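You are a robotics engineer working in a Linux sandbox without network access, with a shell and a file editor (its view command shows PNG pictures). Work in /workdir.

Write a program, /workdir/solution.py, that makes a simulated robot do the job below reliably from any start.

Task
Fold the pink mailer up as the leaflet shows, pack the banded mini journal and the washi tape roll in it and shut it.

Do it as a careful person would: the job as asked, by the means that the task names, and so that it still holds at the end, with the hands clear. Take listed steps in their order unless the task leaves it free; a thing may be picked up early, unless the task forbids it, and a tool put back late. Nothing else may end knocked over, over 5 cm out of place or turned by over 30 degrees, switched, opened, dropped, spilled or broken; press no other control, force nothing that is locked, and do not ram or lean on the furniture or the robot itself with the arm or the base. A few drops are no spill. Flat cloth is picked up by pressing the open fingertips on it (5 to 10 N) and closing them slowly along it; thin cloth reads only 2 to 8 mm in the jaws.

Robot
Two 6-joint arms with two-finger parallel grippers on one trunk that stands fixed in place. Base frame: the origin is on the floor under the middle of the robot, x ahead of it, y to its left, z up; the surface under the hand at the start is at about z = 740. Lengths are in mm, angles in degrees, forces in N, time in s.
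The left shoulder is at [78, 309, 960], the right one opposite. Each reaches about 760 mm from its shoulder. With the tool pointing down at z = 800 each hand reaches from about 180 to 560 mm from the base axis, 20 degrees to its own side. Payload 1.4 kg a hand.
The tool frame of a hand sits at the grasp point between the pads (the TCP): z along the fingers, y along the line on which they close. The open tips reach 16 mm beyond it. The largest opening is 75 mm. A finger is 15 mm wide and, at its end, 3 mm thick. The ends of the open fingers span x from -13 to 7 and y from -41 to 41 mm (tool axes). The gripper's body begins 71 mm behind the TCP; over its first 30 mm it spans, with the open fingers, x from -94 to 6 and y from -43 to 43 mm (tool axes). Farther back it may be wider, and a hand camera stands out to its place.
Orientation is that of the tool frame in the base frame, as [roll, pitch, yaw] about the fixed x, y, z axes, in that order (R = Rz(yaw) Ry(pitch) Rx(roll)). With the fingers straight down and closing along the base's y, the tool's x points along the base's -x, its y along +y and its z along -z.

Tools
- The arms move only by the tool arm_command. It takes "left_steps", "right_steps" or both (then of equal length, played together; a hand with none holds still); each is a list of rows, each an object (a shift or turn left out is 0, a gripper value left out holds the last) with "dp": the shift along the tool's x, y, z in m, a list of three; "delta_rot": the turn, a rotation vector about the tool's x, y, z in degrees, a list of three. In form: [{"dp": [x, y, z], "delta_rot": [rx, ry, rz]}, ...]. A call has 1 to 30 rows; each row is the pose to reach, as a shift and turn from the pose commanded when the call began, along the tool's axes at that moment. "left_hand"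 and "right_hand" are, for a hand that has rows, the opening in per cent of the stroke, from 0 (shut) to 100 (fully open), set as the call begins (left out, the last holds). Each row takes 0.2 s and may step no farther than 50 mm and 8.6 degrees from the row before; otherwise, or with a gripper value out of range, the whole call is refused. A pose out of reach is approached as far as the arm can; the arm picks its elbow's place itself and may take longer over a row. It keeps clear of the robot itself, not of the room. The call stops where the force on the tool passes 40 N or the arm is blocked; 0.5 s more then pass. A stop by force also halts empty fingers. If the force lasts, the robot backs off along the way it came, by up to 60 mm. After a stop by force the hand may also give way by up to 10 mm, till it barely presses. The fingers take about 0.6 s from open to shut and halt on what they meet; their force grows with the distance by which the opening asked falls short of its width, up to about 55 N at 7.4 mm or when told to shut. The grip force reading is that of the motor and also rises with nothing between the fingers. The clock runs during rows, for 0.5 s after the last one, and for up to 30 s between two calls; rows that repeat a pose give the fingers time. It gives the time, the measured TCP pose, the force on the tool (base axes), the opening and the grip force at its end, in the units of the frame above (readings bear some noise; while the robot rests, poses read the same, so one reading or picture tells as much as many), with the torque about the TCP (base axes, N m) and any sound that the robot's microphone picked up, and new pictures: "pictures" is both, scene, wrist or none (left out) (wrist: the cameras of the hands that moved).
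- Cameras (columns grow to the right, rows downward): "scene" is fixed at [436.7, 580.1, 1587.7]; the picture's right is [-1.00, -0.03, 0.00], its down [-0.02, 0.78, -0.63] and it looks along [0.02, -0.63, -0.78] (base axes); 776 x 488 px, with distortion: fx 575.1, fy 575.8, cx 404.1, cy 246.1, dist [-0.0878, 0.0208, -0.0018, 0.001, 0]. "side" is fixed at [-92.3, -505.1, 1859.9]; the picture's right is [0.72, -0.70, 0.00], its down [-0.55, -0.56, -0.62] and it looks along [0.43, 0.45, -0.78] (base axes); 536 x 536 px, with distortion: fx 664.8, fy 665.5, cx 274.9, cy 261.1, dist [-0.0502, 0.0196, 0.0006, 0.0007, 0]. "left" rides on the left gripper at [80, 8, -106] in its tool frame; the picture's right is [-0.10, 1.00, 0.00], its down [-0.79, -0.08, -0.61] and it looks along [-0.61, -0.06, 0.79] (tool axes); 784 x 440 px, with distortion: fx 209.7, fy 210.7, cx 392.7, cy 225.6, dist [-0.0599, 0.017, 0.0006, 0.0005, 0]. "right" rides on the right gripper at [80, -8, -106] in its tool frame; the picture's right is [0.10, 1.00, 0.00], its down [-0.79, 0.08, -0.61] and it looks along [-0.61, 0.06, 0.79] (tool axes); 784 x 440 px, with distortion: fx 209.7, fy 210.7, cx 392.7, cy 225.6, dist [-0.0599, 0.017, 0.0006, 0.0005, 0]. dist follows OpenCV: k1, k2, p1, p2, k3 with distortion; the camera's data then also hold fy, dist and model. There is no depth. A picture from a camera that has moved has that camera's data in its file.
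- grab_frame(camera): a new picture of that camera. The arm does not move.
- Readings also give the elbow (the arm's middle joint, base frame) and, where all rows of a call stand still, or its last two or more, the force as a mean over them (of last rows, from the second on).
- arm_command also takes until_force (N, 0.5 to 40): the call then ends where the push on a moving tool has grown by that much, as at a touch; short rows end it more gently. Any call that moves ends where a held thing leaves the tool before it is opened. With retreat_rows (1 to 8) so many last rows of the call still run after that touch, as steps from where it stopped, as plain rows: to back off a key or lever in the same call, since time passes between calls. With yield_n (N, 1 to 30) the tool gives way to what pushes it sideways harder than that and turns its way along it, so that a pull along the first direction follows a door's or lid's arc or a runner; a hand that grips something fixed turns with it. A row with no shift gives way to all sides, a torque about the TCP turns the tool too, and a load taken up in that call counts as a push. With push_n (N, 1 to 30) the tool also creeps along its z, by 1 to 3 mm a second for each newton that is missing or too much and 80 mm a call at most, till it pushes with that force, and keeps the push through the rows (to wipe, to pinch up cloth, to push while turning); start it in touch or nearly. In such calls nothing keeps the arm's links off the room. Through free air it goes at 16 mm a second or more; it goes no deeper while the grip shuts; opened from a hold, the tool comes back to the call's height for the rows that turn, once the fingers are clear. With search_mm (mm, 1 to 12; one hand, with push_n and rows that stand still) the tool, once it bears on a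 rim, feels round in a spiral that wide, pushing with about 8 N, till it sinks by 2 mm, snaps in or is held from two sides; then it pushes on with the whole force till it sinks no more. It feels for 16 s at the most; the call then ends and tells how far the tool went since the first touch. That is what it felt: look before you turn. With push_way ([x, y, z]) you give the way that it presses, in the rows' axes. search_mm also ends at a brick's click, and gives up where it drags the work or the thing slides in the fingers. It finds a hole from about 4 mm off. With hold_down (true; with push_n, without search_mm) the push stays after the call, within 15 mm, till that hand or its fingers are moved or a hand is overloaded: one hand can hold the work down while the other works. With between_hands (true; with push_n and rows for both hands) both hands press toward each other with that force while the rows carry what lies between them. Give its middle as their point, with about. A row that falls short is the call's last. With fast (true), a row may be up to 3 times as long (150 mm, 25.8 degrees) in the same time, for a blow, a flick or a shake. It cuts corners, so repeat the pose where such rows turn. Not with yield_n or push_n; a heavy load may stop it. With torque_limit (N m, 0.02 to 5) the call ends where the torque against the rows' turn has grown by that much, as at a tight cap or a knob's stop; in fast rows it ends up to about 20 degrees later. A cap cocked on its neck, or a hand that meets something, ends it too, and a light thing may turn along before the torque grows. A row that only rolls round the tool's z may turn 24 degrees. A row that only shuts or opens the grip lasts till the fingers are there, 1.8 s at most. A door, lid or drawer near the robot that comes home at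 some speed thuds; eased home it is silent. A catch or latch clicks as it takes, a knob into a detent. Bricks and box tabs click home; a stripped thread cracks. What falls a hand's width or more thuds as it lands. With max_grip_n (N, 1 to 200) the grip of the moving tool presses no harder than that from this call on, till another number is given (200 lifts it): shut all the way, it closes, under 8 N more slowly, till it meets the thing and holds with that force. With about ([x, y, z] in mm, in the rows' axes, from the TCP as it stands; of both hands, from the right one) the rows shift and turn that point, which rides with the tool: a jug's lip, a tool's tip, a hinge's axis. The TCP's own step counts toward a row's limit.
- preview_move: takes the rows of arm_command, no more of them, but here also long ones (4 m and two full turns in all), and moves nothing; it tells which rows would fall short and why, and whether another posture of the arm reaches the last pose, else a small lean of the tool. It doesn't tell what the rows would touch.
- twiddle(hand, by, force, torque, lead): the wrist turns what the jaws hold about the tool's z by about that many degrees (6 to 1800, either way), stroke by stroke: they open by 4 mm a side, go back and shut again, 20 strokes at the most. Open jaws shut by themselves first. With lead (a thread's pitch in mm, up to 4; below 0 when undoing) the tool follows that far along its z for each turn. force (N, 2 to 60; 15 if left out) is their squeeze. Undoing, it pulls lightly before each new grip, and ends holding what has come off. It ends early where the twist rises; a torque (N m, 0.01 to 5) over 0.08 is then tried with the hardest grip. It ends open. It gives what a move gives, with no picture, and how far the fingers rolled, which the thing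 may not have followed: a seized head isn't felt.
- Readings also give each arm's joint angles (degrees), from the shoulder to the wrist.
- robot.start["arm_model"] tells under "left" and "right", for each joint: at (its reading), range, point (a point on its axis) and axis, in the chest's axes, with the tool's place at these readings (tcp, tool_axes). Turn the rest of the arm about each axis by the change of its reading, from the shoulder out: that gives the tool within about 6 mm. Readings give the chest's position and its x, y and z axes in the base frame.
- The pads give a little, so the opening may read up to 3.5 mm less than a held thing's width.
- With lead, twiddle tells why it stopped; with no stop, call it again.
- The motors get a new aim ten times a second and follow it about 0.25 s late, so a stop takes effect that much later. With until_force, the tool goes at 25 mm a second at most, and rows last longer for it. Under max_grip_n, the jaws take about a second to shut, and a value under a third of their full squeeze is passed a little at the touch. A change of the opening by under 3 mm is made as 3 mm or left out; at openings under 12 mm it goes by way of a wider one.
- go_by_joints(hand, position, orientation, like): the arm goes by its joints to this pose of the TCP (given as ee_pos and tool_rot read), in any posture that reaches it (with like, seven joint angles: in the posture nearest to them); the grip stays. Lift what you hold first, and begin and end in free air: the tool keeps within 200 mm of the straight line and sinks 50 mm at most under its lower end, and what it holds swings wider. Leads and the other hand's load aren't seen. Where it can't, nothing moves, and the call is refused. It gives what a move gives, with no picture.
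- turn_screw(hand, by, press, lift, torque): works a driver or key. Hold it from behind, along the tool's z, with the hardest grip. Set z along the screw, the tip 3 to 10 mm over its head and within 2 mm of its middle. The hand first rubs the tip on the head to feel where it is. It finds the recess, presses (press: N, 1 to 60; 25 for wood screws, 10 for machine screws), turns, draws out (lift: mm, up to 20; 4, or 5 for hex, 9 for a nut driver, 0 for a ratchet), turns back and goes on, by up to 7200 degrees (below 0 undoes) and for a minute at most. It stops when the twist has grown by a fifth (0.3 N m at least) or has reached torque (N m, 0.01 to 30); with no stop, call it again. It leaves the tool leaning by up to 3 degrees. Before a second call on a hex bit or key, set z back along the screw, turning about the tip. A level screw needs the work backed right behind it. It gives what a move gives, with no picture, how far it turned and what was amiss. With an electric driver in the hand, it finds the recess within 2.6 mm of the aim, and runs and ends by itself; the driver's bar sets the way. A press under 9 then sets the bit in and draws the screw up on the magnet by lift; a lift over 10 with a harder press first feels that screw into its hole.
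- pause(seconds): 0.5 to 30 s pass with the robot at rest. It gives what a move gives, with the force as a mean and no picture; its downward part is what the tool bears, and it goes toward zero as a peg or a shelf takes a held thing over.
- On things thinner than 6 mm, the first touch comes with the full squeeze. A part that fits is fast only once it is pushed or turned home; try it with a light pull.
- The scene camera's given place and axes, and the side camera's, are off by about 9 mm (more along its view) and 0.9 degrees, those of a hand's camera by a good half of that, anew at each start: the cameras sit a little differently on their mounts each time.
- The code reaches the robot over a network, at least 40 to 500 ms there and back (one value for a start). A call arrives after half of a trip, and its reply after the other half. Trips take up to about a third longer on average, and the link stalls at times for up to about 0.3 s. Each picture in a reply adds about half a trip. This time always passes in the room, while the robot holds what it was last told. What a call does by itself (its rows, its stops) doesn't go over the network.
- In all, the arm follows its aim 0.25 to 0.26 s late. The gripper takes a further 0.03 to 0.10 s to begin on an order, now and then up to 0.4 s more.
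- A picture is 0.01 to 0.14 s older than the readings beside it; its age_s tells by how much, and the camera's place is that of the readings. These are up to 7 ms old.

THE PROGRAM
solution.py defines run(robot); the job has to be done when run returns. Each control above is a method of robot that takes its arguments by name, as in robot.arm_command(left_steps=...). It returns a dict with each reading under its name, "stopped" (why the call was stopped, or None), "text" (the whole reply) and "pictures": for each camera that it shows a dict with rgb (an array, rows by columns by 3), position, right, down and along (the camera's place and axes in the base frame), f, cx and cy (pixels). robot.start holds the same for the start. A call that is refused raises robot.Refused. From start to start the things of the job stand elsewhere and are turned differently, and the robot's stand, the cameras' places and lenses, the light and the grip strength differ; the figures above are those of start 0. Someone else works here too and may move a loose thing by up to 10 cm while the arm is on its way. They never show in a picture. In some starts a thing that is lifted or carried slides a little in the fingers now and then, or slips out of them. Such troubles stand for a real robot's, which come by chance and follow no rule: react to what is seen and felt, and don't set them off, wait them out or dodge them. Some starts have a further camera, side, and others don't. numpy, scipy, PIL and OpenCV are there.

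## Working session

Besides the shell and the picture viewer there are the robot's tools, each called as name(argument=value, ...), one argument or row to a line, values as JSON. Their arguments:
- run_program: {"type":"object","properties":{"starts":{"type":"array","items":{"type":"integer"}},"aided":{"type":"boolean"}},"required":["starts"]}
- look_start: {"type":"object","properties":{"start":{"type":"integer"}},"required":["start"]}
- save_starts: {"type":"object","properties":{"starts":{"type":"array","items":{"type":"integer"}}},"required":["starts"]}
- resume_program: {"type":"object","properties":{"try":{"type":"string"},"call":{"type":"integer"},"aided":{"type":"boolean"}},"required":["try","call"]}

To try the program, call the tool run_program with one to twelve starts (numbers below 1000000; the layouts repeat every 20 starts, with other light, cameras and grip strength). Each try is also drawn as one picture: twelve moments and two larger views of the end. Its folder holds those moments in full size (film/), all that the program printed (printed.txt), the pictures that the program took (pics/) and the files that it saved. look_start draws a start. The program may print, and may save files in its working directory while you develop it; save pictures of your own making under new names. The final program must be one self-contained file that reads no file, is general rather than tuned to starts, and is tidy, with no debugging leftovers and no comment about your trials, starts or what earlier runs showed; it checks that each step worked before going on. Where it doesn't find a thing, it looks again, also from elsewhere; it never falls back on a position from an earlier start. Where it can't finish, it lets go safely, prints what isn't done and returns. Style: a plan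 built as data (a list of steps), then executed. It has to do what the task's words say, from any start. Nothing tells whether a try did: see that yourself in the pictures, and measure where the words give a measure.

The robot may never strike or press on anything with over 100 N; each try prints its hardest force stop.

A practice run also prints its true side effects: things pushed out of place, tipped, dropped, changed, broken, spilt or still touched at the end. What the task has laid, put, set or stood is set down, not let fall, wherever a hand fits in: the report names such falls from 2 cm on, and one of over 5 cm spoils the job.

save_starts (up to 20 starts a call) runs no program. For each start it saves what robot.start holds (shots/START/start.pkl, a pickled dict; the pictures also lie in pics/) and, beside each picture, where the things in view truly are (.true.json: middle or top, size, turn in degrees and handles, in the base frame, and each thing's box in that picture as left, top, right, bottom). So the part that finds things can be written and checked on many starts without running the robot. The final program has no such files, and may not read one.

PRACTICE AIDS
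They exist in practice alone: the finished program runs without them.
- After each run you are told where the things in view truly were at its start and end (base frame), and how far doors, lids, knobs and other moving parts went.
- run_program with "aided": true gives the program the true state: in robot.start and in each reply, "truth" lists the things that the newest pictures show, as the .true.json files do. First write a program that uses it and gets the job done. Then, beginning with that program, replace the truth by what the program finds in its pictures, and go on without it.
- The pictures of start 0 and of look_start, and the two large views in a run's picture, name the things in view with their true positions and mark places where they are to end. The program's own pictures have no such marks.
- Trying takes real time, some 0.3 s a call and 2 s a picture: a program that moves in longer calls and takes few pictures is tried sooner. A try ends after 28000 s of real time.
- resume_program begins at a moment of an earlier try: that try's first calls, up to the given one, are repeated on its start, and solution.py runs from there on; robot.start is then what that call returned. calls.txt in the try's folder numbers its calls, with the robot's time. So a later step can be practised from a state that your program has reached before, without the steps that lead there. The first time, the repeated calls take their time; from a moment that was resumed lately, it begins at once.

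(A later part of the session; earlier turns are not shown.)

```bash
cd /workdir && cat src/b_model.py && sed -n 1,260p src/c_vision.py
```

```text
# ---------------------------------------------------------------- the mailer
# Its frame: origin in the middle of the floor, x to the right, y toward the lid.
# A panel's frame: x along its crease, y away from it, z out of its inner face.

CARD = 3.0


def crease(x, y, heading):
    return shift(x, y) @ rot(z=heading - 90)


def mirrored(half):
    return half + [(-x, y) for x, y in half[::-1]]


def panel_table():
    """name: (parent, crease in the parent's frame, outline)"""
    ear = [(3.5, 0), (3.5, 45), (6.5, 48), (39.5, 48), (54.5, 22), (56, 0)]
    wing = [(3.5, 0), (6.5, 13), (16.5, 28), (32.5, 41), (45.5, 49.5), (75.5, 49.5), (92.5, 0)]
    table = {
        'floor': (None, shift(z=CARD / 2), mirrored([(88.3, -51.5), (88.3, 51.5)])),
        'front': ('floor', crease(0, -51.5, -90), mirrored([(85, 0), (85, 57.5), (10, 57.5), (7, 50.5), (2, 47.7)])),
        'back': ('floor', crease(0, 51.5, 90), mirrored([(85, 0), (85, 58)])),
        'lid': ('back', crease(0, 58, 90), mirrored([(77, 0), (77, 100)])),
        'flap': ('lid', crease(0, 100, 90), mirrored([(73, 0), (73, 31.5), (70.3, 41.5), (63, 48.8), (53, 51.5)]))}
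    for side, s in SIDE.items():
        out = 90 - 90 * s
        table.update({
            side + ' front ear': ('front', crease(-85 * s, 0, 180 - out), [(s * x, y) for x, y in ear]),
            side + ' back ear': ('back', crease(85 * s, 0, out), [(-s * x, y) for x, y in ear]),
            side + ' wing': ('lid', crease(77 * s, 0, out), [(-s * x, y) for x, y in wing]),
            side + ' outer': ('floor', crease(88.3 * s, 0, out), mirrored([(53, 0), (53, 57.9)])),
            side + ' top': (side + ' outer', crease(0, 57.9, 90), mirrored([(49, 0), (49, 6.9)])),
            side + ' inner': (side + ' top', crease(0, 6.9, 90), mirrored([(49, 0), (45.5, 56.9), (8.5, 56.9), (8.5, 59.9)]))})
    return table


PANELS = panel_table()
CREASES = [name for name in PANELS if name != 'floor']


def dots_on(outline, step=7):
    outline = np.array(outline, np.float32)
    grid = np.mgrid[-90:91:step, -52:101:step].reshape(2, -1).T
    inside = [p for p in grid if cv2.pointPolygonTest(outline, (float(p[0]), float(p[1])), False) > 0]
    rim = [p for a, b in zip(outline, np.roll(outline, 1, 0)) for p in np.linspace(a, b, 2 + int(np.linalg.norm(b - a) / step))]
    dots = np.array(inside + rim)
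    return np.c_[dots, np.zeros(len(dots))]


CORNERS = {name: np.c_[outline, np.zeros(len(outline))] for name, (_, _, outline) in PANELS.items()}
DOTS = {name: dots_on(outline) for name, (_, _, outline) in PANELS.items()}


class Mailer:
    """Where the mailer lies and how far each crease is folded."""

    def __init__(self, frame, angles=None):
        self.frame = frame
        self.angles = dict(angles or dict.fromkeys(CREASES, 0.0))

    def folded(self, changes):
        return Mailer(self.frame, {**self.angles, **changes})

    def placed(self, x, y, yaw, pitch=0, roll=0, lift=0):
        """The same mailer at a stance: its lowest corner is lift above the table."""
        box = Mailer(rot(z=yaw) @ rot(y=roll) @ rot(x=pitch), self.angles)
        box.frame = shift(x, y, TABLE + CARD / 2 + lift - box.corners()[:, 2].min()) @ box.frame
        return box

    def stance(self):
        pitch, roll, yaw = Rotation.from_matrix(self.frame[:3, :3]).as_euler('xyz', degrees=True)
        return np.array([*self.frame[:2, 3], yaw, pitch, roll, self.corners()[:, 2].min() - TABLE - CARD / 2])

    def toward(self, other, share):
        angles = {name: angle + share * (other.angles[name] - angle) for name, angle in self.angles.items()}
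        return Mailer(self.frame, angles).placed(*self.stance() + share * (other.stance() - self.stance()))

    def hinge(self, name):
        """The frame that a panel would have with its own crease flat."""
        parent, place, _ = PANELS[name]
        return (self.frame if parent is None else self.panel(parent)) @ place

    def panel(self, name):
        return self.hinge(name) @ rot(x=self.angles.get(name, 0))

    def panels(self):
        frames = {None: self.frame}
        for name, (parent, place, _) in PANELS.items():
            frames[name] = frames[parent] @ place @ rot(x=self.angles.get(name, 0))
        return frames

    def dots(self, table=DOTS):
        frames = self.panels()
        return np.vstack([apply(frames[name], table[name]) for name in PANELS])

    def corners(self):
        return self.dots(CORNERS)

    def corners_of(self, name):
        return apply(self.panel(name), CORNERS[name])


def upright(angle, lean, camera):
    """Tool turn in a crease's frame: the fingers lie in the plane at angle about the crease, the wrist
    leans toward the camera's side by lean, and that side is +x or -x."""
    T = np.eye(4)
    T[:3, 2] = -camera * sin(lean), -cos(lean), 0
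    T[:3, 0] = camera * cos(lean), -sin(lean), 0
    T[:3, 1] = np.cross(T[:3, 2], T[:3, 0])
    return rot(x=angle) @ T


def leaning(hand, heading, lean, spin=0):
    """Tool turn in the mailer's frame: the wrist leans to the front (heading 0) or to the hand's own side (90);
    the camera is on that side, turned further by spin."""
    return rot(z=heading * SIDE[hand]) @ rot(x=lean) @ rot(z=90 + spin * SIDE[hand]) @ DOWN


def tip_at(point, turn, across=0.0):
    """Tool pose with a fingertip, across off the tool's middle, at point."""
    return shift(*point) @ turn @ shift(*-(TIP + [0, across, 0]))


def polar(along, radius, angle):
    return np.array([along, radius * cos(angle), radius * sin(angle)])


# ---------------------------------------------------------------- seeing the mailer

NAMES = list(PANELS)
FACE = 1.5
GRID = np.array([100, 60])
PINK, BRIGHT, BLUE = range(3)
TONES = np.float32([[0.6, -1, 0.4], [1 / 3, 1 / 3, 1 / 3], [-1, 0, 1]]).T


def panel_masks():
    masks = np.zeros((len(NAMES), 170, 201), np.uint8)
    for mask, name in zip(masks, NAMES):
        cv2.fillPoly(mask, [np.round((CORNERS[name][:, :2] + GRID) * 16).astype(np.int32)], 1, shift=4)
    return masks > 0


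def rim_samples(step=5.0):
    """Points along each panel's outline: panel, place, outward direction, and the crease that lies there or -1."""
    flat, rows = Mailer(np.eye(4)).panels(), []
    for k, name in enumerate(NAMES):
        outline = CORNERS[name][:, :2]
        sense = np.sign(cv2.contourArea(outline.astype(np.float32), True))
        kin = [(other, other) for other in CREASES if PANELS[other][0] == name] + [(PANELS[name][0], name)] * (k > 0)
        for a, b in zip(outline, np.roll(outline, -1, 0)):
            length = np.linalg.norm(b - a)
            out = sense * np.array([b[1] - a[1], a[0] - b[0], 0]) / length
            for share in (np.arange(int(length / step) - 1) + 1) / max(1, int(length / step)):
                point, fold = np.r_[a + (b - a) * share, 0], -1
                for other, owner in kin:
                    beyond = apply(inv(flat[other]) @ flat[name], point + 0.5 * out)[:2]
                    if cv2.pointPolygonTest(CORNERS[other][:, :2].astype(np.float32), tuple(map(float, beyond)), False) > 0:
                        fold = NAMES.index(owner)
                rows.append((k, point, out, fold))
    return [np.array(column) for column in zip(*rows)]


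def lineage():
    """[panel, crease] is True where the panel turns with that crease."""
    table = np.eye(len(NAMES), dtype=bool)
    for k, name in enumerate(NAMES[1:], 1):
        table[k] |= table[NAMES.index(PANELS[name][0])]
    return table[:, 1:]


MASKS, CARRIED = panel_masks(), lineage()
RIM_PANEL, RIM_POINT, RIM_OUT, RIM_FOLD = rim_samples()
SPLITS = np.cumsum([len(CORNERS[name]) for name in NAMES])[:-1]


def unit(v):
    return v / np.linalg.norm(v, axis=-1, keepdims=True)


def given_pose(picture):
    T = shift(*picture['position'])
    T[:3, :3] = Rotation.from_matrix(np.array([picture[axis] for axis in ('right', 'down', 'along')]).T).as_matrix()
    return T


class View:
    """A picture, where it was taken from and how surely (a covariance), and the balls of the robot that hide things.
    Its tones are counted from white, those of the bare table."""

    def __init__(self, picture, pose, doubt, balls, white=None):
        self.picture, self.pose, self.doubt, self.balls = picture, pose, doubt, balls
        logs = cv2.GaussianBlur(np.log(picture['rgb'].astype(np.float32) + 8), (0, 0), 0.7)
        self.tones, self.size = logs @ TONES, np.array(logs.shape[1::-1])
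        self.white = self.table_tones() if white is None else white
        self.tones -= self.white

    def table_tones(self):
        table = np.mgrid[250:500:12, -350:450:12, TABLE:TABLE + 1].reshape(3, -1).T
        table = self.sample(self.project(table[self.shows(table)])[None])[0] if self.shows(table).sum() > 60 else self.tones[::8, ::8].reshape(-1, 3)
        table = table[table[:, BRIGHT] > np.percentile(table[:, BRIGHT], 80) - 0.5]
        return np.median(table[table[:, PINK] < np.percentile(table[:, PINK], 15) + 0.08], 0)

    def project(self, points):
        local = (points - self.pose[:3, 3]) @ self.pose[:3, :3]
        x, y = np.moveaxis(local[..., :2] / np.maximum(local[..., 2:], 1), -1, 0)
        (k1, k2, p1, p2, k3), r, p = self.picture['dist'], np.minimum(x * x + y * y, 7), self.picture
        grow = 1 + r * (k1 + r * (k2 + r * k3))
        return np.stack([p['f'] * (x * grow + 2 * p1 * x * y + p2 * (r + 2 * x * x)) + p['cx'],
                         p['fy'] * (y * grow + p1 * (r + 2 * y * y) + 2 * p2 * x * y) + p['cy']], -1)

    def sample(self, pixels):
        return cv2.remap(self.tones, pixels.astype(np.float32), None, cv2.INTER_LINEAR, borderMode=cv2.BORDER_REPLICATE)

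    def shows(self, points):
        """Which points lie in the picture and are not behind the robot."""
        pixels, rays, middles = self.project(points), points - self.pose[:3, 3], self.balls[:, :3] - self.pose[:3, 3]
        along = unit(rays) @ middles.T
        near = np.sum(middles ** 2, 1) - along ** 2 < self.balls[:, 3] ** 2
        blocked = near & (along > 0) & (along < np.linalg.norm(rays, axis=1)[:, None] + 15)
        return (pixels > 5).all(1) & (pixels < self.size - 6).all(1) & (rays @ self.pose[:3, 2] > 25) & ~blocked.any(1)

    def cast(self, frames, points):
        """How far before each point [panel, point] the line of sight meets a panel; -inf where it doesn't."""
        origin = np.einsum('kji,kj->ki', frames[:, :3, :3], self.pose[:3, 3] - frames[:, :3, 3])[:, None]
        rays = points - self.pose[:3, 3]
        local = rays @ frames[:, :3, :3]
        share = (FACE * np.sign(origin[..., 2]) - origin[..., 2]) / (local[..., 2] + 1e-9)
        cell = np.clip(origin[..., :2] + local[..., :2] * share[..., None] + GRID + 0.5, 0, [200, 169]).astype(int)
        met = MASKS[np.arange(len(frames))[:, None], cell[..., 1], cell[..., 0]] & (share > 0)
        return np.where(met, (1 - share) * np.linalg.norm(rays, axis=1), -np.inf)

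    def edges(self, box):
        """The edges that the mailer should show: rim samples, their places, pixels and normals, and which are its outline."""
        frames = frames_of(box)
        R, origin = frames[RIM_PANEL, :3, :3], frames[RIM_PANEL, :3, 3]
        side = np.sign(np.sum((self.pose[:3, 3] - origin) * R[..., 2], 1))
        bend = np.array([0] + [box.angles[name] for name in CREASES] + [0])[RIM_FOLD] * side
        local = RIM_POINT - RIM_OUT * FACE * np.tan(np.radians(np.clip(bend, 0, 130) / 2))[:, None]
        points = origin + np.einsum('nij,nj->ni', R, local) + R[..., 2] * (FACE * side)[:, None]
        sight = points - self.pose[:3, 3]
        facing = -side * np.sum(unit(sight) * R[..., 2], 1)
        index = np.flatnonzero((facing > 0.15) & ((RIM_FOLD < 0) | (np.abs(bend) > 25)))
        index = index[self.shows(points[index])]
        points, sight, R = points[index], sight[index], R[index]
        out = np.einsum('nij,nj->ni', R, RIM_OUT[index])
        along = np.cross(out, R[..., 2])
        across = unit(np.cross(along, sight))
        across *= np.sign(np.sum(across * out, 1))[:, None] * np.linalg.norm(sight, axis=1)[:, None] / self.picture['f']
        inside, outside = (self.cast(frames, points + across * k) for k in (-2, 3))
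        own = RIM_PANEL[index], np.arange(len(index))
        hidden = inside.max(0) > inside[own] + 0.5
        outside[own] = -np.inf
        behind = outside.argmax(0)
        backed = np.isfinite(outside.max(0))
        level = np.abs(np.sum(frames[behind, :3, 2] * R[..., 2], 1)) > 0.93
        covered = (outside.max(0) > 4) & (RIM_FOLD[index] < 0)
        keep = ~hidden & ~covered & ~(backed & level & (outside.max(0) > -12))
        pixels = self.project(points)
        normals = unit(self.project(points + along) - pixels) @ [[0, 1], [-1, 0]]
        normals *= np.sign(np.sum(normals * (self.project(points + across) - pixels), 1))[:, None]
        return index[keep], points[keep], pixels[keep], normals[keep], ~backed[keep]

    def match(self, pixels, normals, outline, reach):
        """Search across each edge for the picture's own: how far out it lies, and how clear it is."""
        if not len(pixels):
            return np.zeros(0), np.zeros(0)
        steps = np.arange(-reach - 2.5, reach + 2.6, 0.5)
        across = pixels[:, None] + steps[:, None] * normals[:, None]
        aside = (normals @ [[0, 1.5], [-1.5, 0]])[:, None]
        tones = sum(self.sample(across + k * aside) for k in (-1, 0, 1)) / 3
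        fall, offsets = tones[:, 2:-8] - tones[:, 8:-2], steps[5:-5]
        pink = pinkness(tones[:, :-10])
        clear = np.where(outline[:, None], fall[..., PINK] / 0.2, (np.abs(fall[..., BRIGHT]) + fall[..., PINK]) / 0.3) * pink
        rows, best = np.arange(len(pixels)), np.argmax(np.tanh(clear) * (1 - 0.5 * (offsets / reach) ** 2), 1)
        for _ in range(3):
            best = np.clip(best + np.argmax([clear[rows, np.clip(best + k, 0, len(offsets) - 1)] for k in (-1, 0, 1)], 0) - 1, 1, len(offsets) - 2)
        a, b, c = (clear[rows, best + k] for k in (-1, 0, 1))
        peak = offsets[best] + np.clip(0.25 * (a - c) / np.minimum(a - 2 * b + c, -1e-6), -0.5, 0.5)
        return peak, np.clip((b - 0.25) / 0.4, 0, 1)

    @cached_property
    def votes(self):
        """At half size: 1 where the picture is pink, -1 where it isn't, 0 behind the robot."""
        votes = 2 * pinkness(self.tones[::2, ::2]) - 1
        rays = self.balls[:, :3] - self.pose[:3, 3]
        ahead = unit(rays) @ self.pose[:3, 2] > 0.35
        across = unit(np.cross(rays, self.pose[:3, 2] + 1e-6))
        ways = np.array([across * cos(a) + np.cross(unit(rays), across) * sin(a) for a in range(0, 360, 40)])
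        for rim in self.project(self.balls[:, :3] + ways * self.balls[:, 3:]).transpose(1, 0, 2)[ahead]:
            cv2.fillConvexPoly(votes, np.int32(np.clip(rim / 2, -3000, 3000)), 0)
        return votes

    def overlap(self, corners):
        """How much more pink than other colours the panels with these corners cover, in pixels."""
        mask, pixels = np.zeros(self.votes.shape, np.uint8), np.int32(np.clip(self.project(corners), -4000, 4000) * 4)
        for outline in np.split(pixels, SPLITS):
            cv2.fillPoly(mask, [outline], 1, shift=3)
        return 4 * cv2.mean(self.votes, mask)[0] * cv2.countNonZero(mask)

    def support(self, box):
        """How many points of the mailer's outline should be seen, and how many of them are."""
        _, _, pixels, normals, outline = self.edges(box)
        offsets, clear = self.match(pixels[outline], normals[outline], outline[outline], 4)
        return np.array([outline.sum(), np.sum((clear > 0.3) & (np.abs(offsets) < 2))])


def ramp(values, none, full):
    return np.clip((values - none) / (full - none), 0, 1)


def pinkness(tones):
    return ramp(tones[..., PINK], 0.06, 0.18)


def rosy(tones):
    return ramp(tones[..., PINK], 0.02, 0.13) * ramp(tones[..., BLUE], 0.1, -0.05)


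def tinted(tones):
    return ramp(tones[..., PINK], 0.02, 0.1)


def table_top(tones):
    return np.maximum(pinkness(tones), ramp(tones[..., BRIGHT], -0.9, -0.6) * ramp(tones[..., BLUE], -0.45, -0.25))


def sky_blue(tones):
    return ramp(tones[..., BLUE], 0.15, 0.3) * ramp(tones[..., PINK], 0.06, 0.02) * ramp(tones[..., BRIGHT], -1.2, -0.9)


def plain(tones):
    return 1 - tinted(tones) - sky_blue(tones)


def navy(tones):
    return ramp(tones[..., BRIGHT], -0.35, -0.65) * ramp(np.abs(tones[..., PINK] - 0.11), 0.1, 0.06) * ramp(tones[..., BLUE], -0.1, 0.05)


def evidence(views, likeness, grid, screen=None, inside=False):
    """How the views vote on a colour at a grid of points. What lies in line with the mailer screen is passed over;
    inside it, only what lies behind its panels."""
    votes, points = 0, grid.reshape(-1, 3)
    for view in views:
        shown = view.shows(points)
        if screen is not None:
            shown &= view.cast(frames_of(screen), points).max(0) <= (0 if inside else -np.inf)
        votes = votes + (2 * likeness(view.sample(view.project(grid))) - 1) * shown.reshape(grid.shape[:2])
    return votes


def scan(views, likeness, parts, middle, span, cell, yaws, screen=None):
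    """Search the table round middle for a thing. Its parts are (sign, dots): dots that have its colour, or that lack it.
    Gives how well the views, each adding up to 1, bear out the weakest part at the best place, and that place."""
    dots = np.vstack([part for _, part in parts])
    rim, count = int(np.hypot(*dots[:, :2].T).max() / cell) + 1, int(span / cell)
    steps = np.arange(-count - rim, count + rim + 1) * cell
    grid = np.stack(np.meshgrid(middle[0] + steps, middle[1] + steps, [TABLE], indexing='ij'), -1)[:, :, 0]
    maps = {height: evidence(views, likeness, grid + (0, 0, height), screen) for height in set(dots[:, 2])}

    def agreement(part, yaw):
        cells = np.round(apply(rot(z=yaw), part)[:, :2] / cell).astype(int) + rim
        return sum(maps[height][i:i + 2 * count + 1, k:k + 2 * count + 1] for (i, k), height in zip(cells, part[:, 2])) / len(part)

    found = []
    for yaw in yaws:
        scores = np.array([sign * agreement(part, yaw) for sign, part in parts])
        score = (2 * scores.min(0) + scores.mean(0)) / 3
        i, k = np.unravel_index(score.argmax(), score.shape)
        found.append((score[i, k], (*grid[i + rim, k + rim, :2], yaw)))
    return max(found)


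def ring(radius, x=0, y=0):
    return np.array([(x + radius * cos(a), y + radius * sin(a), 0) for a in np.linspace(0, 360, 4 + int(radius), endpoint=False)])


def line(*corners):
    return np.array([(*p, 0) for a, b in zip(corners, corners[1:]) for p in np.linspace(a, b, 10)])


def oblong(x, y):
    return line((-x, -y), (x, -y), (x, y), (-x, y), (-x, -y))
```

```bash
cd /workdir && sed -n 260,412p src/c_vision.py
```

```text
class Pattern:
    """How a thing's top looks, and how finely it has to be sought."""

    def __init__(self, likeness, parts, yaws, cell):
        self.likeness, self.parts, self.yaws, self.cell = likeness, parts, yaws, cell

    def seek(self, views, height, middle, span, screen):
        """How clearly the views show it at this height, and its frame on the table."""
        parts = [(sign, part + (0, 0, height)) for sign, part in self.parts]
        _, place = scan(views, self.likeness, parts, middle, span, self.cell, self.yaws, screen)
        score, place = scan(views, self.likeness, parts, place, 3 * self.cell, 0.4 * self.cell, place[2] + np.arange(-6, 7, 1.5), screen)
        return score, on_table(*place)


def on_leaflet(xs, ys):
    return np.array([(x, y * cos(LEAFLET_SLOPE), y * sin(LEAFLET_SLOPE)) for x in xs for y in ys])


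LEAFLET_SLOPE = 59
PATTERNS = {
    'leaflet': Pattern(tinted, [(1, on_leaflet((-172, -135, -98, -38, 0, 38, 87, 183), (36, 62))), (1, on_leaflet((-150, -120, -15, 15, 120, 150), (135,))),
                                (-1, on_leaflet((-195, -75, -60, 62, 205), (36, 62, 135))), (-1, on_leaflet(range(-180, 181, 30), (4, 94)))], range(-150, -29, 4), 8),
    'board': Pattern(navy, [(1, oblong(46, 86)), (1, oblong(41, 80)), (-1, oblong(55, 95))], range(0, 180, 5), 4),
    'tape': Pattern(sky_blue, [(1, ring(18.3)), (-1, ring(9)), (-1, ring(27))], [0], 2),
    'journal': Pattern(rosy, [(1, line((18.3, -33), (18.3, 33))), (1, ring(6, 2, 4.5)), (-1, line((-20, -30), (-20, 30))),
                                  (-1, line((-15, 24), (11, 24), (11, 33))), (-1, line((-15, -18), (11, -18), (11, -33)))], range(0, 360, 8), 2.5)}


def flat_doubt(distance, angle):
    """The doubt of a mailer that lies on the table and whose creases are known."""
    return np.r_[distance, distance, 1e-3, 1e-3, 1e-3, angle, [1e-3] * len(CREASES)]


def find(box, views):
    """The mailer, folded as it is, wherever it stands on the table."""
    dots = Mailer(np.eye(4), box.angles).dots()[::9]
    dots[:, 2] = np.round(dots[:, 2] / 30) * 30
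    return box.placed(*scan(views, pinkness, [(1, dots)], (350, 130), 300, 8, range(-180, 180, 5))[1])


def frames_of(box):
    frames = box.panels()
    return np.array([frames[name] for name in NAMES])


def fit(box, views, doubt, reaches=(16, 8, 4, 3)):
    """Move the mailer, its creases and the cameras onto the edges in the pictures.
    doubt is how far the mailer's six freedoms and its creases may be off. Gives the mailer and the covariance."""
    count = len(doubt)
    prior = inv(block_diag(np.diag(np.square(doubt)), *[view.doubt for view in views]))
    x, given, starts = np.zeros(len(prior)), box, [view.pose for view in views]
    for reach in reaches:
        seen = []
        for view in views:
            index, points, pixels, normals, outline = view.edges(box)
            offsets, clear = view.match(pixels, normals, outline, reach)
            frames = frames_of(box)[RIM_PANEL[index]]
            local = np.einsum('nji,nj->ni', frames[:, :3, :3], points - frames[:, :3, 3])
            seen.append((RIM_PANEL[index], local, pixels + offsets[:, None] * normals, normals, clear * np.where(outline, 1, 0.35)))
        for scale in np.array([0.6, 0.35, 0.2]) * reach + 0.3:
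            frames, A, b = frames_of(box), prior.copy(), -prior @ x
            for k, (view, (panel, local, found, normals, weight)) in enumerate(zip(views, seen)):
                points = np.einsum('nij,nj->ni', frames[panel, :3, :3], local) + frames[panel, :3, 3]
                pixels = view.project(points)
                miss = np.sum((found - pixels) * normals, 1)
                pull = np.sum((view.project(points + 0.1 * np.eye(3)[:, None]) - pixels) * normals, 2).T * 10
                J = np.zeros((len(miss), len(x)))
                J[:, :6] = np.c_[pull, np.radians(np.cross(points - box.frame[:3, 3], pull))]
                levers = np.cross(points[:, None] - frames[1:, :3, 3], pull[:, None])
                J[:, 6:count] = np.radians(np.sum(levers * frames[1:, :3, 0], 2)) * CARRIED[panel]
                J[:, count + 6 * k:][:, :6] = -np.c_[pull, np.radians(np.cross(points - view.pose[:3, 3], pull))]
                weight = weight / (1 + (miss / scale) ** 2) ** 2 / max(2.0, reach / 2) ** 2
                A += J.T @ (J * weight[:, None])
                b += J.T @ (weight * miss)
            x = x + np.linalg.solve(A, b)
            box = Mailer(nudged(given.frame, x[:6]), {name: given.angles[name] + d for name, d in zip(CREASES, x[6:])})
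            for view, start, step in zip(views, starts, x[count:].reshape(-1, 6)):
                view.pose = nudged(start, step)
    return box, inv(A)


def support(box, views):
    """The share of the mailer's outline that the views bear out."""
    expected, seen = sum(view.support(box) for view in views)
    return seen / max(expected, 30)


def coverage(box, views):
    """A function that tells how well variants of the mailer cover the pink in the views, in square mm."""
    sizes = [np.linalg.norm(box.dots() - view.pose[:3, 3], axis=1).min() / view.picture['f'] for view in views]

    def covered(variant):
        corners = variant.corners()
        return sum(view.overlap(corners) * size ** 2 for view, size in zip(views, sizes))
    return covered


def climb(box, views, variants):
    """Go from variant to variant of the mailer for as long as it then covers the pink markedly better."""
    covered = coverage(box, views)
    for _ in range(20):
        other = max(variants(box), key=covered)
        if covered(other) < covered(box) + MARKED:
            break
        box = other
    return box


MARKED = 500
FLAP_STATES = [(0, 0, 0), (0, 50, 10), (25, 45, 10), (50, 50, 10), (60, 60, 40), (75, 70, 70), (90, 93, 86)]


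def refolded(box):
    for name, change in product(CREASES, (-80, -40, -15, 15, 40, 80)):
        if (-75 if 'wing' in name else -20) < box.angles[name] + change < 125:
            yield box.folded({name: box.angles[name] + change})
    for side, angles in product(HANDS, FLAP_STATES):
        yield box.folded(dict(zip((side + ' outer', side + ' top', side + ' inner'), angles)))


def displaced(box):
    for step, size in product(np.diag([1, 1, 0.5]), (-40, -12, 12, 40)):
        yield box.placed(*place_of(box.frame) + size * step)


def locked(box):
    """The creases that rolled side walls keep from moving."""
    sides = [side for side in HANDS if box.angles[side + ' top'] + box.angles[side + ' inner'] > 170 and box.angles[side + ' outer'] > 85]
    return [name for name in CREASES if name.split()[0] in sides and 'wing' not in name]


def follow(box, before, views, grip=None):
    """The mailer in the views, where it is expected as box and was last seen as before; grip is the pose of a hand that has it."""
    starts = [view.pose for view in views]

    def fitted(guess, *others):
        for view, start in zip(views, starts):
            view.pose = start
        creases = np.array([min(14, 5 + max(abs(guess.angles[name] - other.angles[name]) for other in others) / 3) for name in CREASES])
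        creases[np.isin(CREASES, locked(guess))] = 0.1
        return fit(guess, views, np.r_[(8, 8, 2, 0.7, 0.7, 3) if grip is None else (8, 8, 8, 5, 5, 5), creases])[0]

    def slipped(box):
        for angle in (-15, -5, 5, 15):
            yield Mailer(grip @ rot(y=angle) @ inv(grip) @ box.frame, box.angles)

    box = climb(box.placed(*place_of(box.frame)), views, displaced) if grip is None else climb(box, views, slipped)
    found = fitted(box, before)
    if grip is None and support(found, views) < 0.5:
        found = max(found, fitted(climb(find(box, views), views, displaced), before), key=coverage(box, views))
    other = climb(found, views, refolded)
    return found if other is found else fitted(other, before, found)
```

```bash
cd /workdir && for s in 24 34 35; do echo == $s; grep -n -B14 -A1 "sprang back" runs/124_start$s/log.txt | cut -c1-170; done; echo; grep -n -A16 "MARK.* rfe" runs/124_start24/log.txt | head -0; sed -n '/MARK.* stand t/,/MARK.* roll t/p' runs/124_start24/log.txt | cut -c1-170
```

```text
== 24
121-MARK 436 lift t=736 [403  95 -89   0   0   0] front=85 back=84 lid=4 lfe=85 lbe=87 lo=17 lt=48 li=11 rfe=90 rbe=90 ro=90 rt=93 ri=86
122-  444 stood | err [ 1.4 -1.5 -0.9] F [-1.5 -0.7 -0.2] w 0.0
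123-  449 look 44 ri ro=85(90) rt=58(93) ri=78(86) off [ 0 -1 -2  0  0 -1]  
124-MARK 449 stand2 t=762 [402  95 -89   0   0   0] front=85 back=84 lid=5 lfe=86 lbe=88 lo=49 lt=47 li=11 rfe=90 rbe=90 ro=90 rt=93 ri=86
125-  456 up lfe=89(86) lo=87(49) lt=68(47) li=14(11) ro=85(90) rt=58(93) ri=78(86) off [ 0 -1 -2  0  0 -1] | err [ 1.4  0.3 -0.8] F [-0.8 -0.6 -1.3] w 57.3
126-  461 over lfe=90(86) lo=90(49) lt=94(47) li=58(11) ro=85(90) rt=58(93) ri=78(86) off [ 0 -1 -2  0  0 -1] | err [-0.4  1.9  2.7] F [-1.  -1.5  2.6] w 26.2
127-463 STOP stopped in row 4 (left hand): the held thing left the tool; the comman
128-  agreed left True [ 0.  -0.1 -0.1  0.   0.   0. ] None
129-  agreed right True [ 1.   1.1  1.2  0.2 -0.2 -0.2] None
130-  468 w22 lt=80(76) li=86(103) ro=84(90) rt=47(93) off [ 0 -1 -2  0  0 -2] | err [ 2.6  2.8 -2. ] F [ 1.6  1.1 -0.4] w 21.6
131-  472 shut lo=90 lt=68 li=112 off [ 1 -1 -2  0  0 -2] | err [-1.   1.1 -3.3] F [-0.2 -0.2  0. ] w 9.0
132-  474 slid lo=90 lt=68 li=112 off [ 1 -1 -2  0  0 -2] | err [ 0.5 -1.1  1. ] F [-0.  -0.8 14.3] w 9.0
133-  477 open lt=69(76) li=95(103) ro=84(90) rt=48(93) off [ 1 -1 -2  0  0 -2] | err [ 2.6 -0.1 -1. ] F [ 2.1  1.2 -0. ] w 26.0
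134-  482 look 62 li lt=53(93) li=64(86) ro=84(90) rt=49(93)  
135:roll2: the left wall sprang back
136-MARK 482 TROUBLE roll2 t=803 [401  95 -90   0   0  -1] front=85 back=84 lid=5 lfe=90 lbe=89 lw=2 lo=52 lt=93 li=86 rfe=90 rbe=90 ro=90 rt=93 ri=86
== 34
123-MARK 433 lift t=822 [397  96 -91   0   0   0] front=87 back=88 lid=8 flap=-3 lfe=84 lbe=88 lo=17 lt=49 li=11 rfe=90 rbe=90 ro=90 rt=93 ri=86
124-  443 stood | err [ 0.9 -0.7  0.6] F [-0.9  0.2 -1.1] w 0.0
125-  448 look 5 front off [ 0  0 -3  0  0 -1]  
126-MARK 448 stand2 t=852 [397  97 -91   0   0   0] front=90 back=88 lid=9 flap=-3 lfe=84 lbe=88 lo=49 lt=46 li=9 rfe=90 rbe=90 ro=90 rt=93 ri=86
127-  455 up lid=6(9) lfe=89(84) lo=89(49) lt=64(46) li=14(9) off [ 0  0 -3  0  0 -1] | err [1.2 0.9 2.4] F [-1.1  3.9 -2.1] w 57.4
128-  460 over lid=6(9) lfe=90(84) lo=90(49) lt=99(46) li=52(9) off [ 0  0 -3  0  0 -1] | err [0.5 2.  2.3] F [-0.7 -0.6  2.7] w 26.7
129-462 STOP stopped in row 5 (left hand): the held thing left the tool; the comman
130-  agreed left True [-0.1 -0.1  0.1  0.   0.   0. ] None
131-  agreed right True [ 0.1  0.1 -0.1 -0.   0.  -0.1] None
132-  467 w22 lid=6(9) lt=82(76) li=84(103) off [ 0  1 -3  0  0 -1] | err [ 3.3  4.  -0.4] F [ 0.8  1.6 -1.4] w 21.8
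133-  471 shut lo=90 lt=68 li=112 off [-1  0 -3  0  0 -1] | err [-0.7  1.5 -1.7] F [-0.9  1.2 -0.4] w 8.6
134-  473 slid lo=90 lt=68 li=112 off [-1  0 -3  0  0 -1] | err [-0.4  0.2  2.5] F [ 0.5 -0.  15. ] w 8.6
135-  476 open lid=6(9) lt=71(76) li=94(103) off [ 0  0 -3  0  0 -1] | err [2.3 1.2 0.8] F [ 0.3 -0.1 -0.6] w 25.7
136-  481 look 58 li lt=55(92) li=63(84) off [ 0  0 -2  0  0  0]  
137:roll2: the left wall sprang back
138-MARK 481 TROUBLE roll2 t=899 [397  98 -91   0   0  -1] front=88 back=87 lid=10 lfe=90 lbe=90 lw=3 lo=52 lt=92 li=84 rfe=90 rbe=90 ro=90 rt=93 ri=86
== 35
126-MARK 453 lift t=708 [405  97 -89   0   0   0] front=87 back=92 flap=2 lfe=83 lbe=85 lo=16 lt=50 li=12 rfe=90 rbe=90 ro=90 rt=93 ri=86
127-  464 stood | err [ 1.3 -0.3  0. ] F [-0.8  0.3 -0.3] w 0.0
128-  469 look 5 lid lt=43(48) off [ 1 -1 -2  0  0  0]  
129-MARK 469 stand2 t=734 [405  98 -89   0   0   0] front=88 back=90 lid=3 flap=38 lfe=83 lbe=85 lo=47 lt=48 li=10 rfe=90 rbe=90 rw=-3 ro=90 rt=93 ri=86
130-  475 up lfe=89(83) lo=84(47) lt=65(48) li=18(10) off [ 1 -1 -2  0  0  0] | err [ 0.5 -0.4  1.1] F [-0.8  0.  -2.5] w 56.6
131-  480 over lfe=90(83) lo=90(47) lt=99(48) li=52(10) off [ 1 -1 -2  0  0  0] | err [1.3 0.5 2.5] F [-1.3 -2.1  3. ] w 26.6
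132-482 STOP stopped in row 5 (left hand): the held thing left the tool; the comman
133-  agreed left True [-0.1  0.  -0.1 -0.1 -0.  -0.1] None
134-  agreed right True [ 0.5 -0.4 -0.3  0.1 -0.  -0.1] None
135-  487 w22 lt=83(76) li=81(103) off [ 0  0 -2  0  0 -1] | err [3.9 3.5 0.2] F [ 3.3  0.6 -1.7] w 21.8
136-  491 shut lo=90 lt=69 li=111 off [ 0  0 -2  0  0 -1] | err [-0.8  0.2 -1.6] F [ 1.  -0.1  1.7] w 8.4
137-  493 slid lo=90 lt=69 li=111 off [ 0  0 -2  0  0 -1] | err [-0.1 -0.8  4. ] F [-0.1 -0.9 15. ] w 8.4
138-  496 open lt=70(76) li=92(103) off [ 0  0 -2  0  0 -1] | err [ 2.7 -0.   1.1] F [0.4 1.2 0.5] w 26.4
139-  501 look 59 li lo=52(46) lt=55(91) li=63(87) off [ 0 -1 -2  0  0  0]  
140:roll2: the left wall sprang back
141-MARK 501 TROUBLE roll2 t=771 [406  98 -89   0   0   0] front=89 back=90 lid=3 flap=38 lfe=88 lbe=90 lw=4 lo=46 lt=91 li=87 rfe=90 rbe=90 rw=-2 ro=90 rt=93 ri=86

MARK 290 stand t=504 [378 205 -87   0   0   0] front=78 back=71 lid=-2 lfe=-8 lbe=-11 lt=42 li=13 rfe=81 rbe=85 ro=48 rt=46 ri=8
  296 look 2 lfe   
  305 look 3 li   
  313 front front=91(77) lw=-0(-3) rfe=87(81) rw=-2(1) off [ 3 -3  0  0 -1  0] | err [-3.  -2.8  3.6] F [ 2.1 -2.8  0.8] w 0.0
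  321 up lw=-0(-3) rfe=89(81) rbe=89(86) ro=86(47) rt=70(47) ri=12(8) off [ 2 -3  0  0  0  0] | err [ 1.7 -1.2  1.9] F [ 6.3 -4.3  2.1] w 57.5
  326 over lw=0(-3) rfe=90(81) rbe=90(86) ro=90(47) rt=94(47) ri=60(8) off [ 1 -3 -1  0  0 -1] | err [ 0.5 -0.5  3.5] F [ 3.2 -2.4  3.4] w 25.3
328 STOP stopped in row 5 (right hand): the held thing left the tool; the comma
  agreed left True [ 0.3  0.  -0.1 -0.  -0.1 -0.1] None
  agreed right True [-0.2  0.  -0.2 -0.   0.1  0. ] None
  333 w22 lw=0(-3) rt=80(76) ri=85(103) off [ 1 -2  0  0  0  0] | err [-2.7  2.   0.8] F [ 1.4 -0.4  1. ] w 22.1
  337 shut ro=90 rt=69 ri=111 off [ 0 -2  0  0  0  0] | err [ 0.4 -0.  -2.1] F [-2.   0.4  2.1] w 8.7
  339 slid ro=90 rt=70 ri=110 off [ 0 -2 -1  0  0  0] | err [ 1.  -0.6  3.4] F [-0.3  0.  13.3] w 9.0
  342 open lw=-0(-3) rt=70(76) ri=109(103) off [ 0 -2  0  0  0  0] | err [ 5.5 -5.1 -6.9] F [-0.  -0.1 -1.3] w 26.0
  347 look 3 rt rt=70(93) ri=108(86)  
  353 pressed front=85 back=89 ro=90 rt=71 ri=107 | err [-3.7  1.5  2.7] F [-1.2 -0.4 15.5] w 0.0
  358 look 4 ri rt=70(93) ri=107(86)  
MARK 358 roll t=610 [378 199 -87   0   0  -2] front=85 back=88 lid=10 flap=2 lfe=-7 lbe=-9 lt=41 li=15 rfe=90 rbe=90 ro=90 rt=93 ri=86
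```

```bash
cd /workdir && for s in 21 26 27 32 33 34 35; do echo == $s; grep -E "^ +[0-9]+ (over|w22|shut [lr]o|slid|open|pressed)|click" runs/124_start$s/log.txt | sed -E 's/off \[[^]]*\]//; s/(lw|rw|lid|flap|lfe|rfe|rbe|lbe|front|back)[=~]-?[0-9]+(\(-?[0-9]+\))? //g; s/\([0-9]+\)//g' | cut -c1-110 | grep -v -E " over | open "; done
```

```text
== 21
  330 w22 rt=89 ri=75  | err [-5.   3.5  2.2] F [-4.7  2.8 -0.4] w 21.3
  334 shut ro=90 rt=69 ri=111  | err [-0.9  2.  -1.4] F [ 1.6 -0.7  2.7] w 9.2
335 !! heard: click
  336 slid ro=90 rt=80 ri=100  | err [-1.   1.1  2.2] F [-1.9  0.7 13.7] w 9.2
  349 pressed ro=90 rt=91 ri=88  | err [-1.3 -2.  -0.9] F [-1.2 -0.7 14.2] w 0.0
== 26
  345 w22 rt=88 ri=75  | err [-3.9  2.4  0.5] F [0.  1.1 1.4] w 22.2
  349 shut ro=90 rt=69 ri=111  | err [ 1.  -0.3 -2.1] F [ 0.3 -0.6  2. ] w 9.0
350 !! heard: click
  351 slid ro=90 rt=80 ri=100  | err [ 1.3 -1.4  1.4] F [ 0.5 -0.4 12.8] w 9.3
  364 pressed ro=90 rt=95 ri=84 | err [-1.9  0.4  1.2] F [ 0.4 -0.8 14.4] w 0.0
  474 w22 lt=95 li=67  | err [ 7.3  4.5 -1.5] F [ 1.6  2.  -1.4] w 22.8
  478 shut lo=90 lt=69 li=111  | err [ 2.1  4.1 -0.9] F [0.1 0.3 0.6] w 9.0
  480 slid lo=90 lt=80 li=101  | err [2.4 2.9 2.1] F [ 1.6  0.9 10.6] w 9.3
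481 !! heard: click
  491 pressed lo=90 lt=84 li=95  | err [ 1.3 -2.2 -2.5] F [ 1.6  1.5 10.8] w 0.0
== 27
  352 w22 rt=82 ri=82  | err [-4.   3.2  0.9] F [-3.3  1.9  1.5] w 21.8
  356 shut ro=90 rt=68 ri=112  | err [ 0.5 -0.7 -3.2] F [-0.5  1.1  1.2] w 9.2
357 !! heard: click
  358 slid ro=90 rt=80 ri=100  | err [ 0.3 -2.  -0.2] F [ 0.2 -0.6 12.3] w 9.2
  372 pressed ro=90 rt=92 ri=88 | err [-2.3  0.8  0.7] F [-0.5 -0.6 14.1] w 0.0
  481 w22 lt=95 li=66  | err [5.7 3.6 0.5] F [0.8 0.6 0.3] w 22.9
483 !! heard: click
  485 shut lo=90 lt=81 li=99  | err [ 0.  -3.1 -2. ] F [-0.4  0.4  0.1] w 9.2
  487 slid lo=90 lt=81 li=99  | err [ 0.9 -4.2  1.4] F [ 1. -0. 13.] w 9.2
  499 pressed lo=90 lt=86 li=93  | err [ 1.6 -1.5 -1.7] F [ 0.6  1.8 11.6] w 0.0
== 32
  325 w22 rt=90 ri=72  | err [-3.5  2.1  2.4] F [ 0.9 -0.4  1.8] w 22.4
  329 shut ro=90 rt=69 ri=111 | err [1.  0.6 3. ] F [ 2.  -0.4  1.6] w 9.1
330 !! heard: click
  331 slid ro=90 rt=80 ri=100 | err [1.1 0.7 7. ] F [-0.8 -0.6 13.9] w 9.4
  344 pressed ro=90 rt=94 ri=85 | err [-4.2  2.1  2. ] F [-0.1 -0.1 16.3] w 0.0
  450 w22 lt=96 li=65  | err [ 4.7  4.  -0.5] F [ 1.1  1.  -0.8] w 23.0
453 !! heard: click
  454 shut lo=90 lt=81 li=100  | err [-1.9 -4.3 -2.6] F [2.9 2.2 0. ] w 9.3
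  456 slid lo=90 lt=81 li=99  | err [-1.5 -5.1  0.8] F [ 0.2 -0.  12.7] w 9.3
  469 pressed lo=90 lt=86 li=93  | err [-0.5 -1.9 -1. ] F [ 0.8  2.  10.8] w 0.0
== 33
  349 w22 rt=90 ri=74  | err [-5.3  3.1  0.4] F [-0.9  0.5  0.9] w 21.4
  353 shut ro=90 rt=69 ri=111  | err [-0.2  3.4 -0.4] F [-0.2  0.5  2.5] w 9.0
354 !! heard: click
  355 slid ro=90 rt=80 ri=100  | err [-0.5  2.1  2. ] F [ 0.4 -0.5 12.5] w 9.4
  368 pressed ro=90 rt=94 ri=85 | err [-3.4  1.2 -0.2] F [-1.2 -0.2 14.4] w 0.0
  481 w22 lt=82 li=81  | err [4.6 4.4 0.7] F [ 0.9 -0.6  0.4] w 22.2
  485 shut lo=90 lt=70 li=110  | err [-0.4 -2.8 -2.2] F [ 0.1 -0.1  0.6] w 9.4
486 !! heard: click
  487 slid lo=90 lt=81 li=100  | err [-1.  -2.7 -2.1] F [ 0.6 -0.1 10.3] w 9.4
  499 pressed lo=90 lt=91 li=88  | err [1.4 0.5 0.3] F [ 0.2  0.2 11.9] w 0.0
== 34
  331 w22 rt=82 ri=84 | err [-2.5  3.4  1.2] F [-4.3  2.2  1.6] w 20.8
  335 shut ro=90 rt=68 ri=112 | err [ 0.1 -0.6 -3.2] F [ 1.2 -0.7  0.9] w 9.2
336 !! heard: click
  337 slid ro=90 rt=80 ri=101 | err [ 0.8 -0.7  1.4] F [ 1.3 -0.7 12.7] w 9.2
  351 pressed ro=90 rt=92 ri=88  | err [-1.2  0.   3.1] F [-0.8 -0.7 13.9] w 0.0
  467 w22 lt=82 li=84  | err [ 3.3  4.  -0.4] F [ 0.8  1.6 -1.4] w 21.8
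  471 shut lo=90 lt=68 li=112  | err [-0.7  1.5 -1.7] F [-0.9  1.2 -0.4] w 8.6
  473 slid lo=90 lt=68 li=112  | err [-0.4  0.2  2.5] F [ 0.5 -0.  15. ] w 8.6
  523 w22 lt=71 li=98 | err [ 1.1  1.5 -1.7] F [ 0.6  1.5 -0.9] w 22.1
  527 shut lo=90 lt=68 li=112 | err [-0.5  1.  -2.6] F [0.1 1.1 0.5] w 9.2
  529 slid lo=90 lt=78 li=103 | err [-0.3 -0.5  0.6] F [ 0.6  1.6 11. ] w 9.2
539 !! heard: click
  540 pressed lo=90 lt=86 li=93  | err [ 1.  -0.4 -1.7] F [ 1.5  1.8 11.6] w 0.0
== 35
  351 w22 ri=87  | err [-3.   2.7 -0.4] F [-4.8  2.4 -1.7] w 21.8
  355 shut ro=90 rt=69 ri=111 | err [-0.   1.7 -1.5] F [ 1.1 -0.7  0.5] w 9.1
  357 slid ro=90 rt=75 ri=106  | err [0.1 1.3 4.5] F [-0.4 -0.4 13.1] w 9.1
370 !! heard: click
  371 pressed ro=90 rt=94 ri=85  | err [-1.7  1.1  1.9] F [-0.6  0.  14.8] w 0.0
  487 w22 lt=83 li=81  | err [3.9 3.5 0.2] F [ 3.3  0.6 -1.7] w 21.8
  491 shut lo=90 lt=69 li=111  | err [-0.8  0.2 -1.6] F [ 1.  -0.1  1.7] w 8.4
  493 slid lo=90 lt=69 li=111  | err [-0.1 -0.8  4. ] F [-0.1 -0.9 15. ] w 8.4
  541 w22 li=91 | err [ 3.5  1.4 -3.6] F [ 0.8  0.4 -0.6] w 20.4
  545 shut lo=90 lt=69 li=111 | err [-0.6 -2.3 -5.8] F [ 0.6  0.3 -0.5] w 9.1
  547 slid lo=90 lt=77 li=103 | err [-0.4 -3.1 -1.4] F [ 1.6 -1.3 13. ] w 9.1
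560 !! heard: click
  561 pressed lo=90 lt=80 li=99  | err [-0.9 -3.9 -1.6] F [-0.8  0.4 12.3] w 0.0
```

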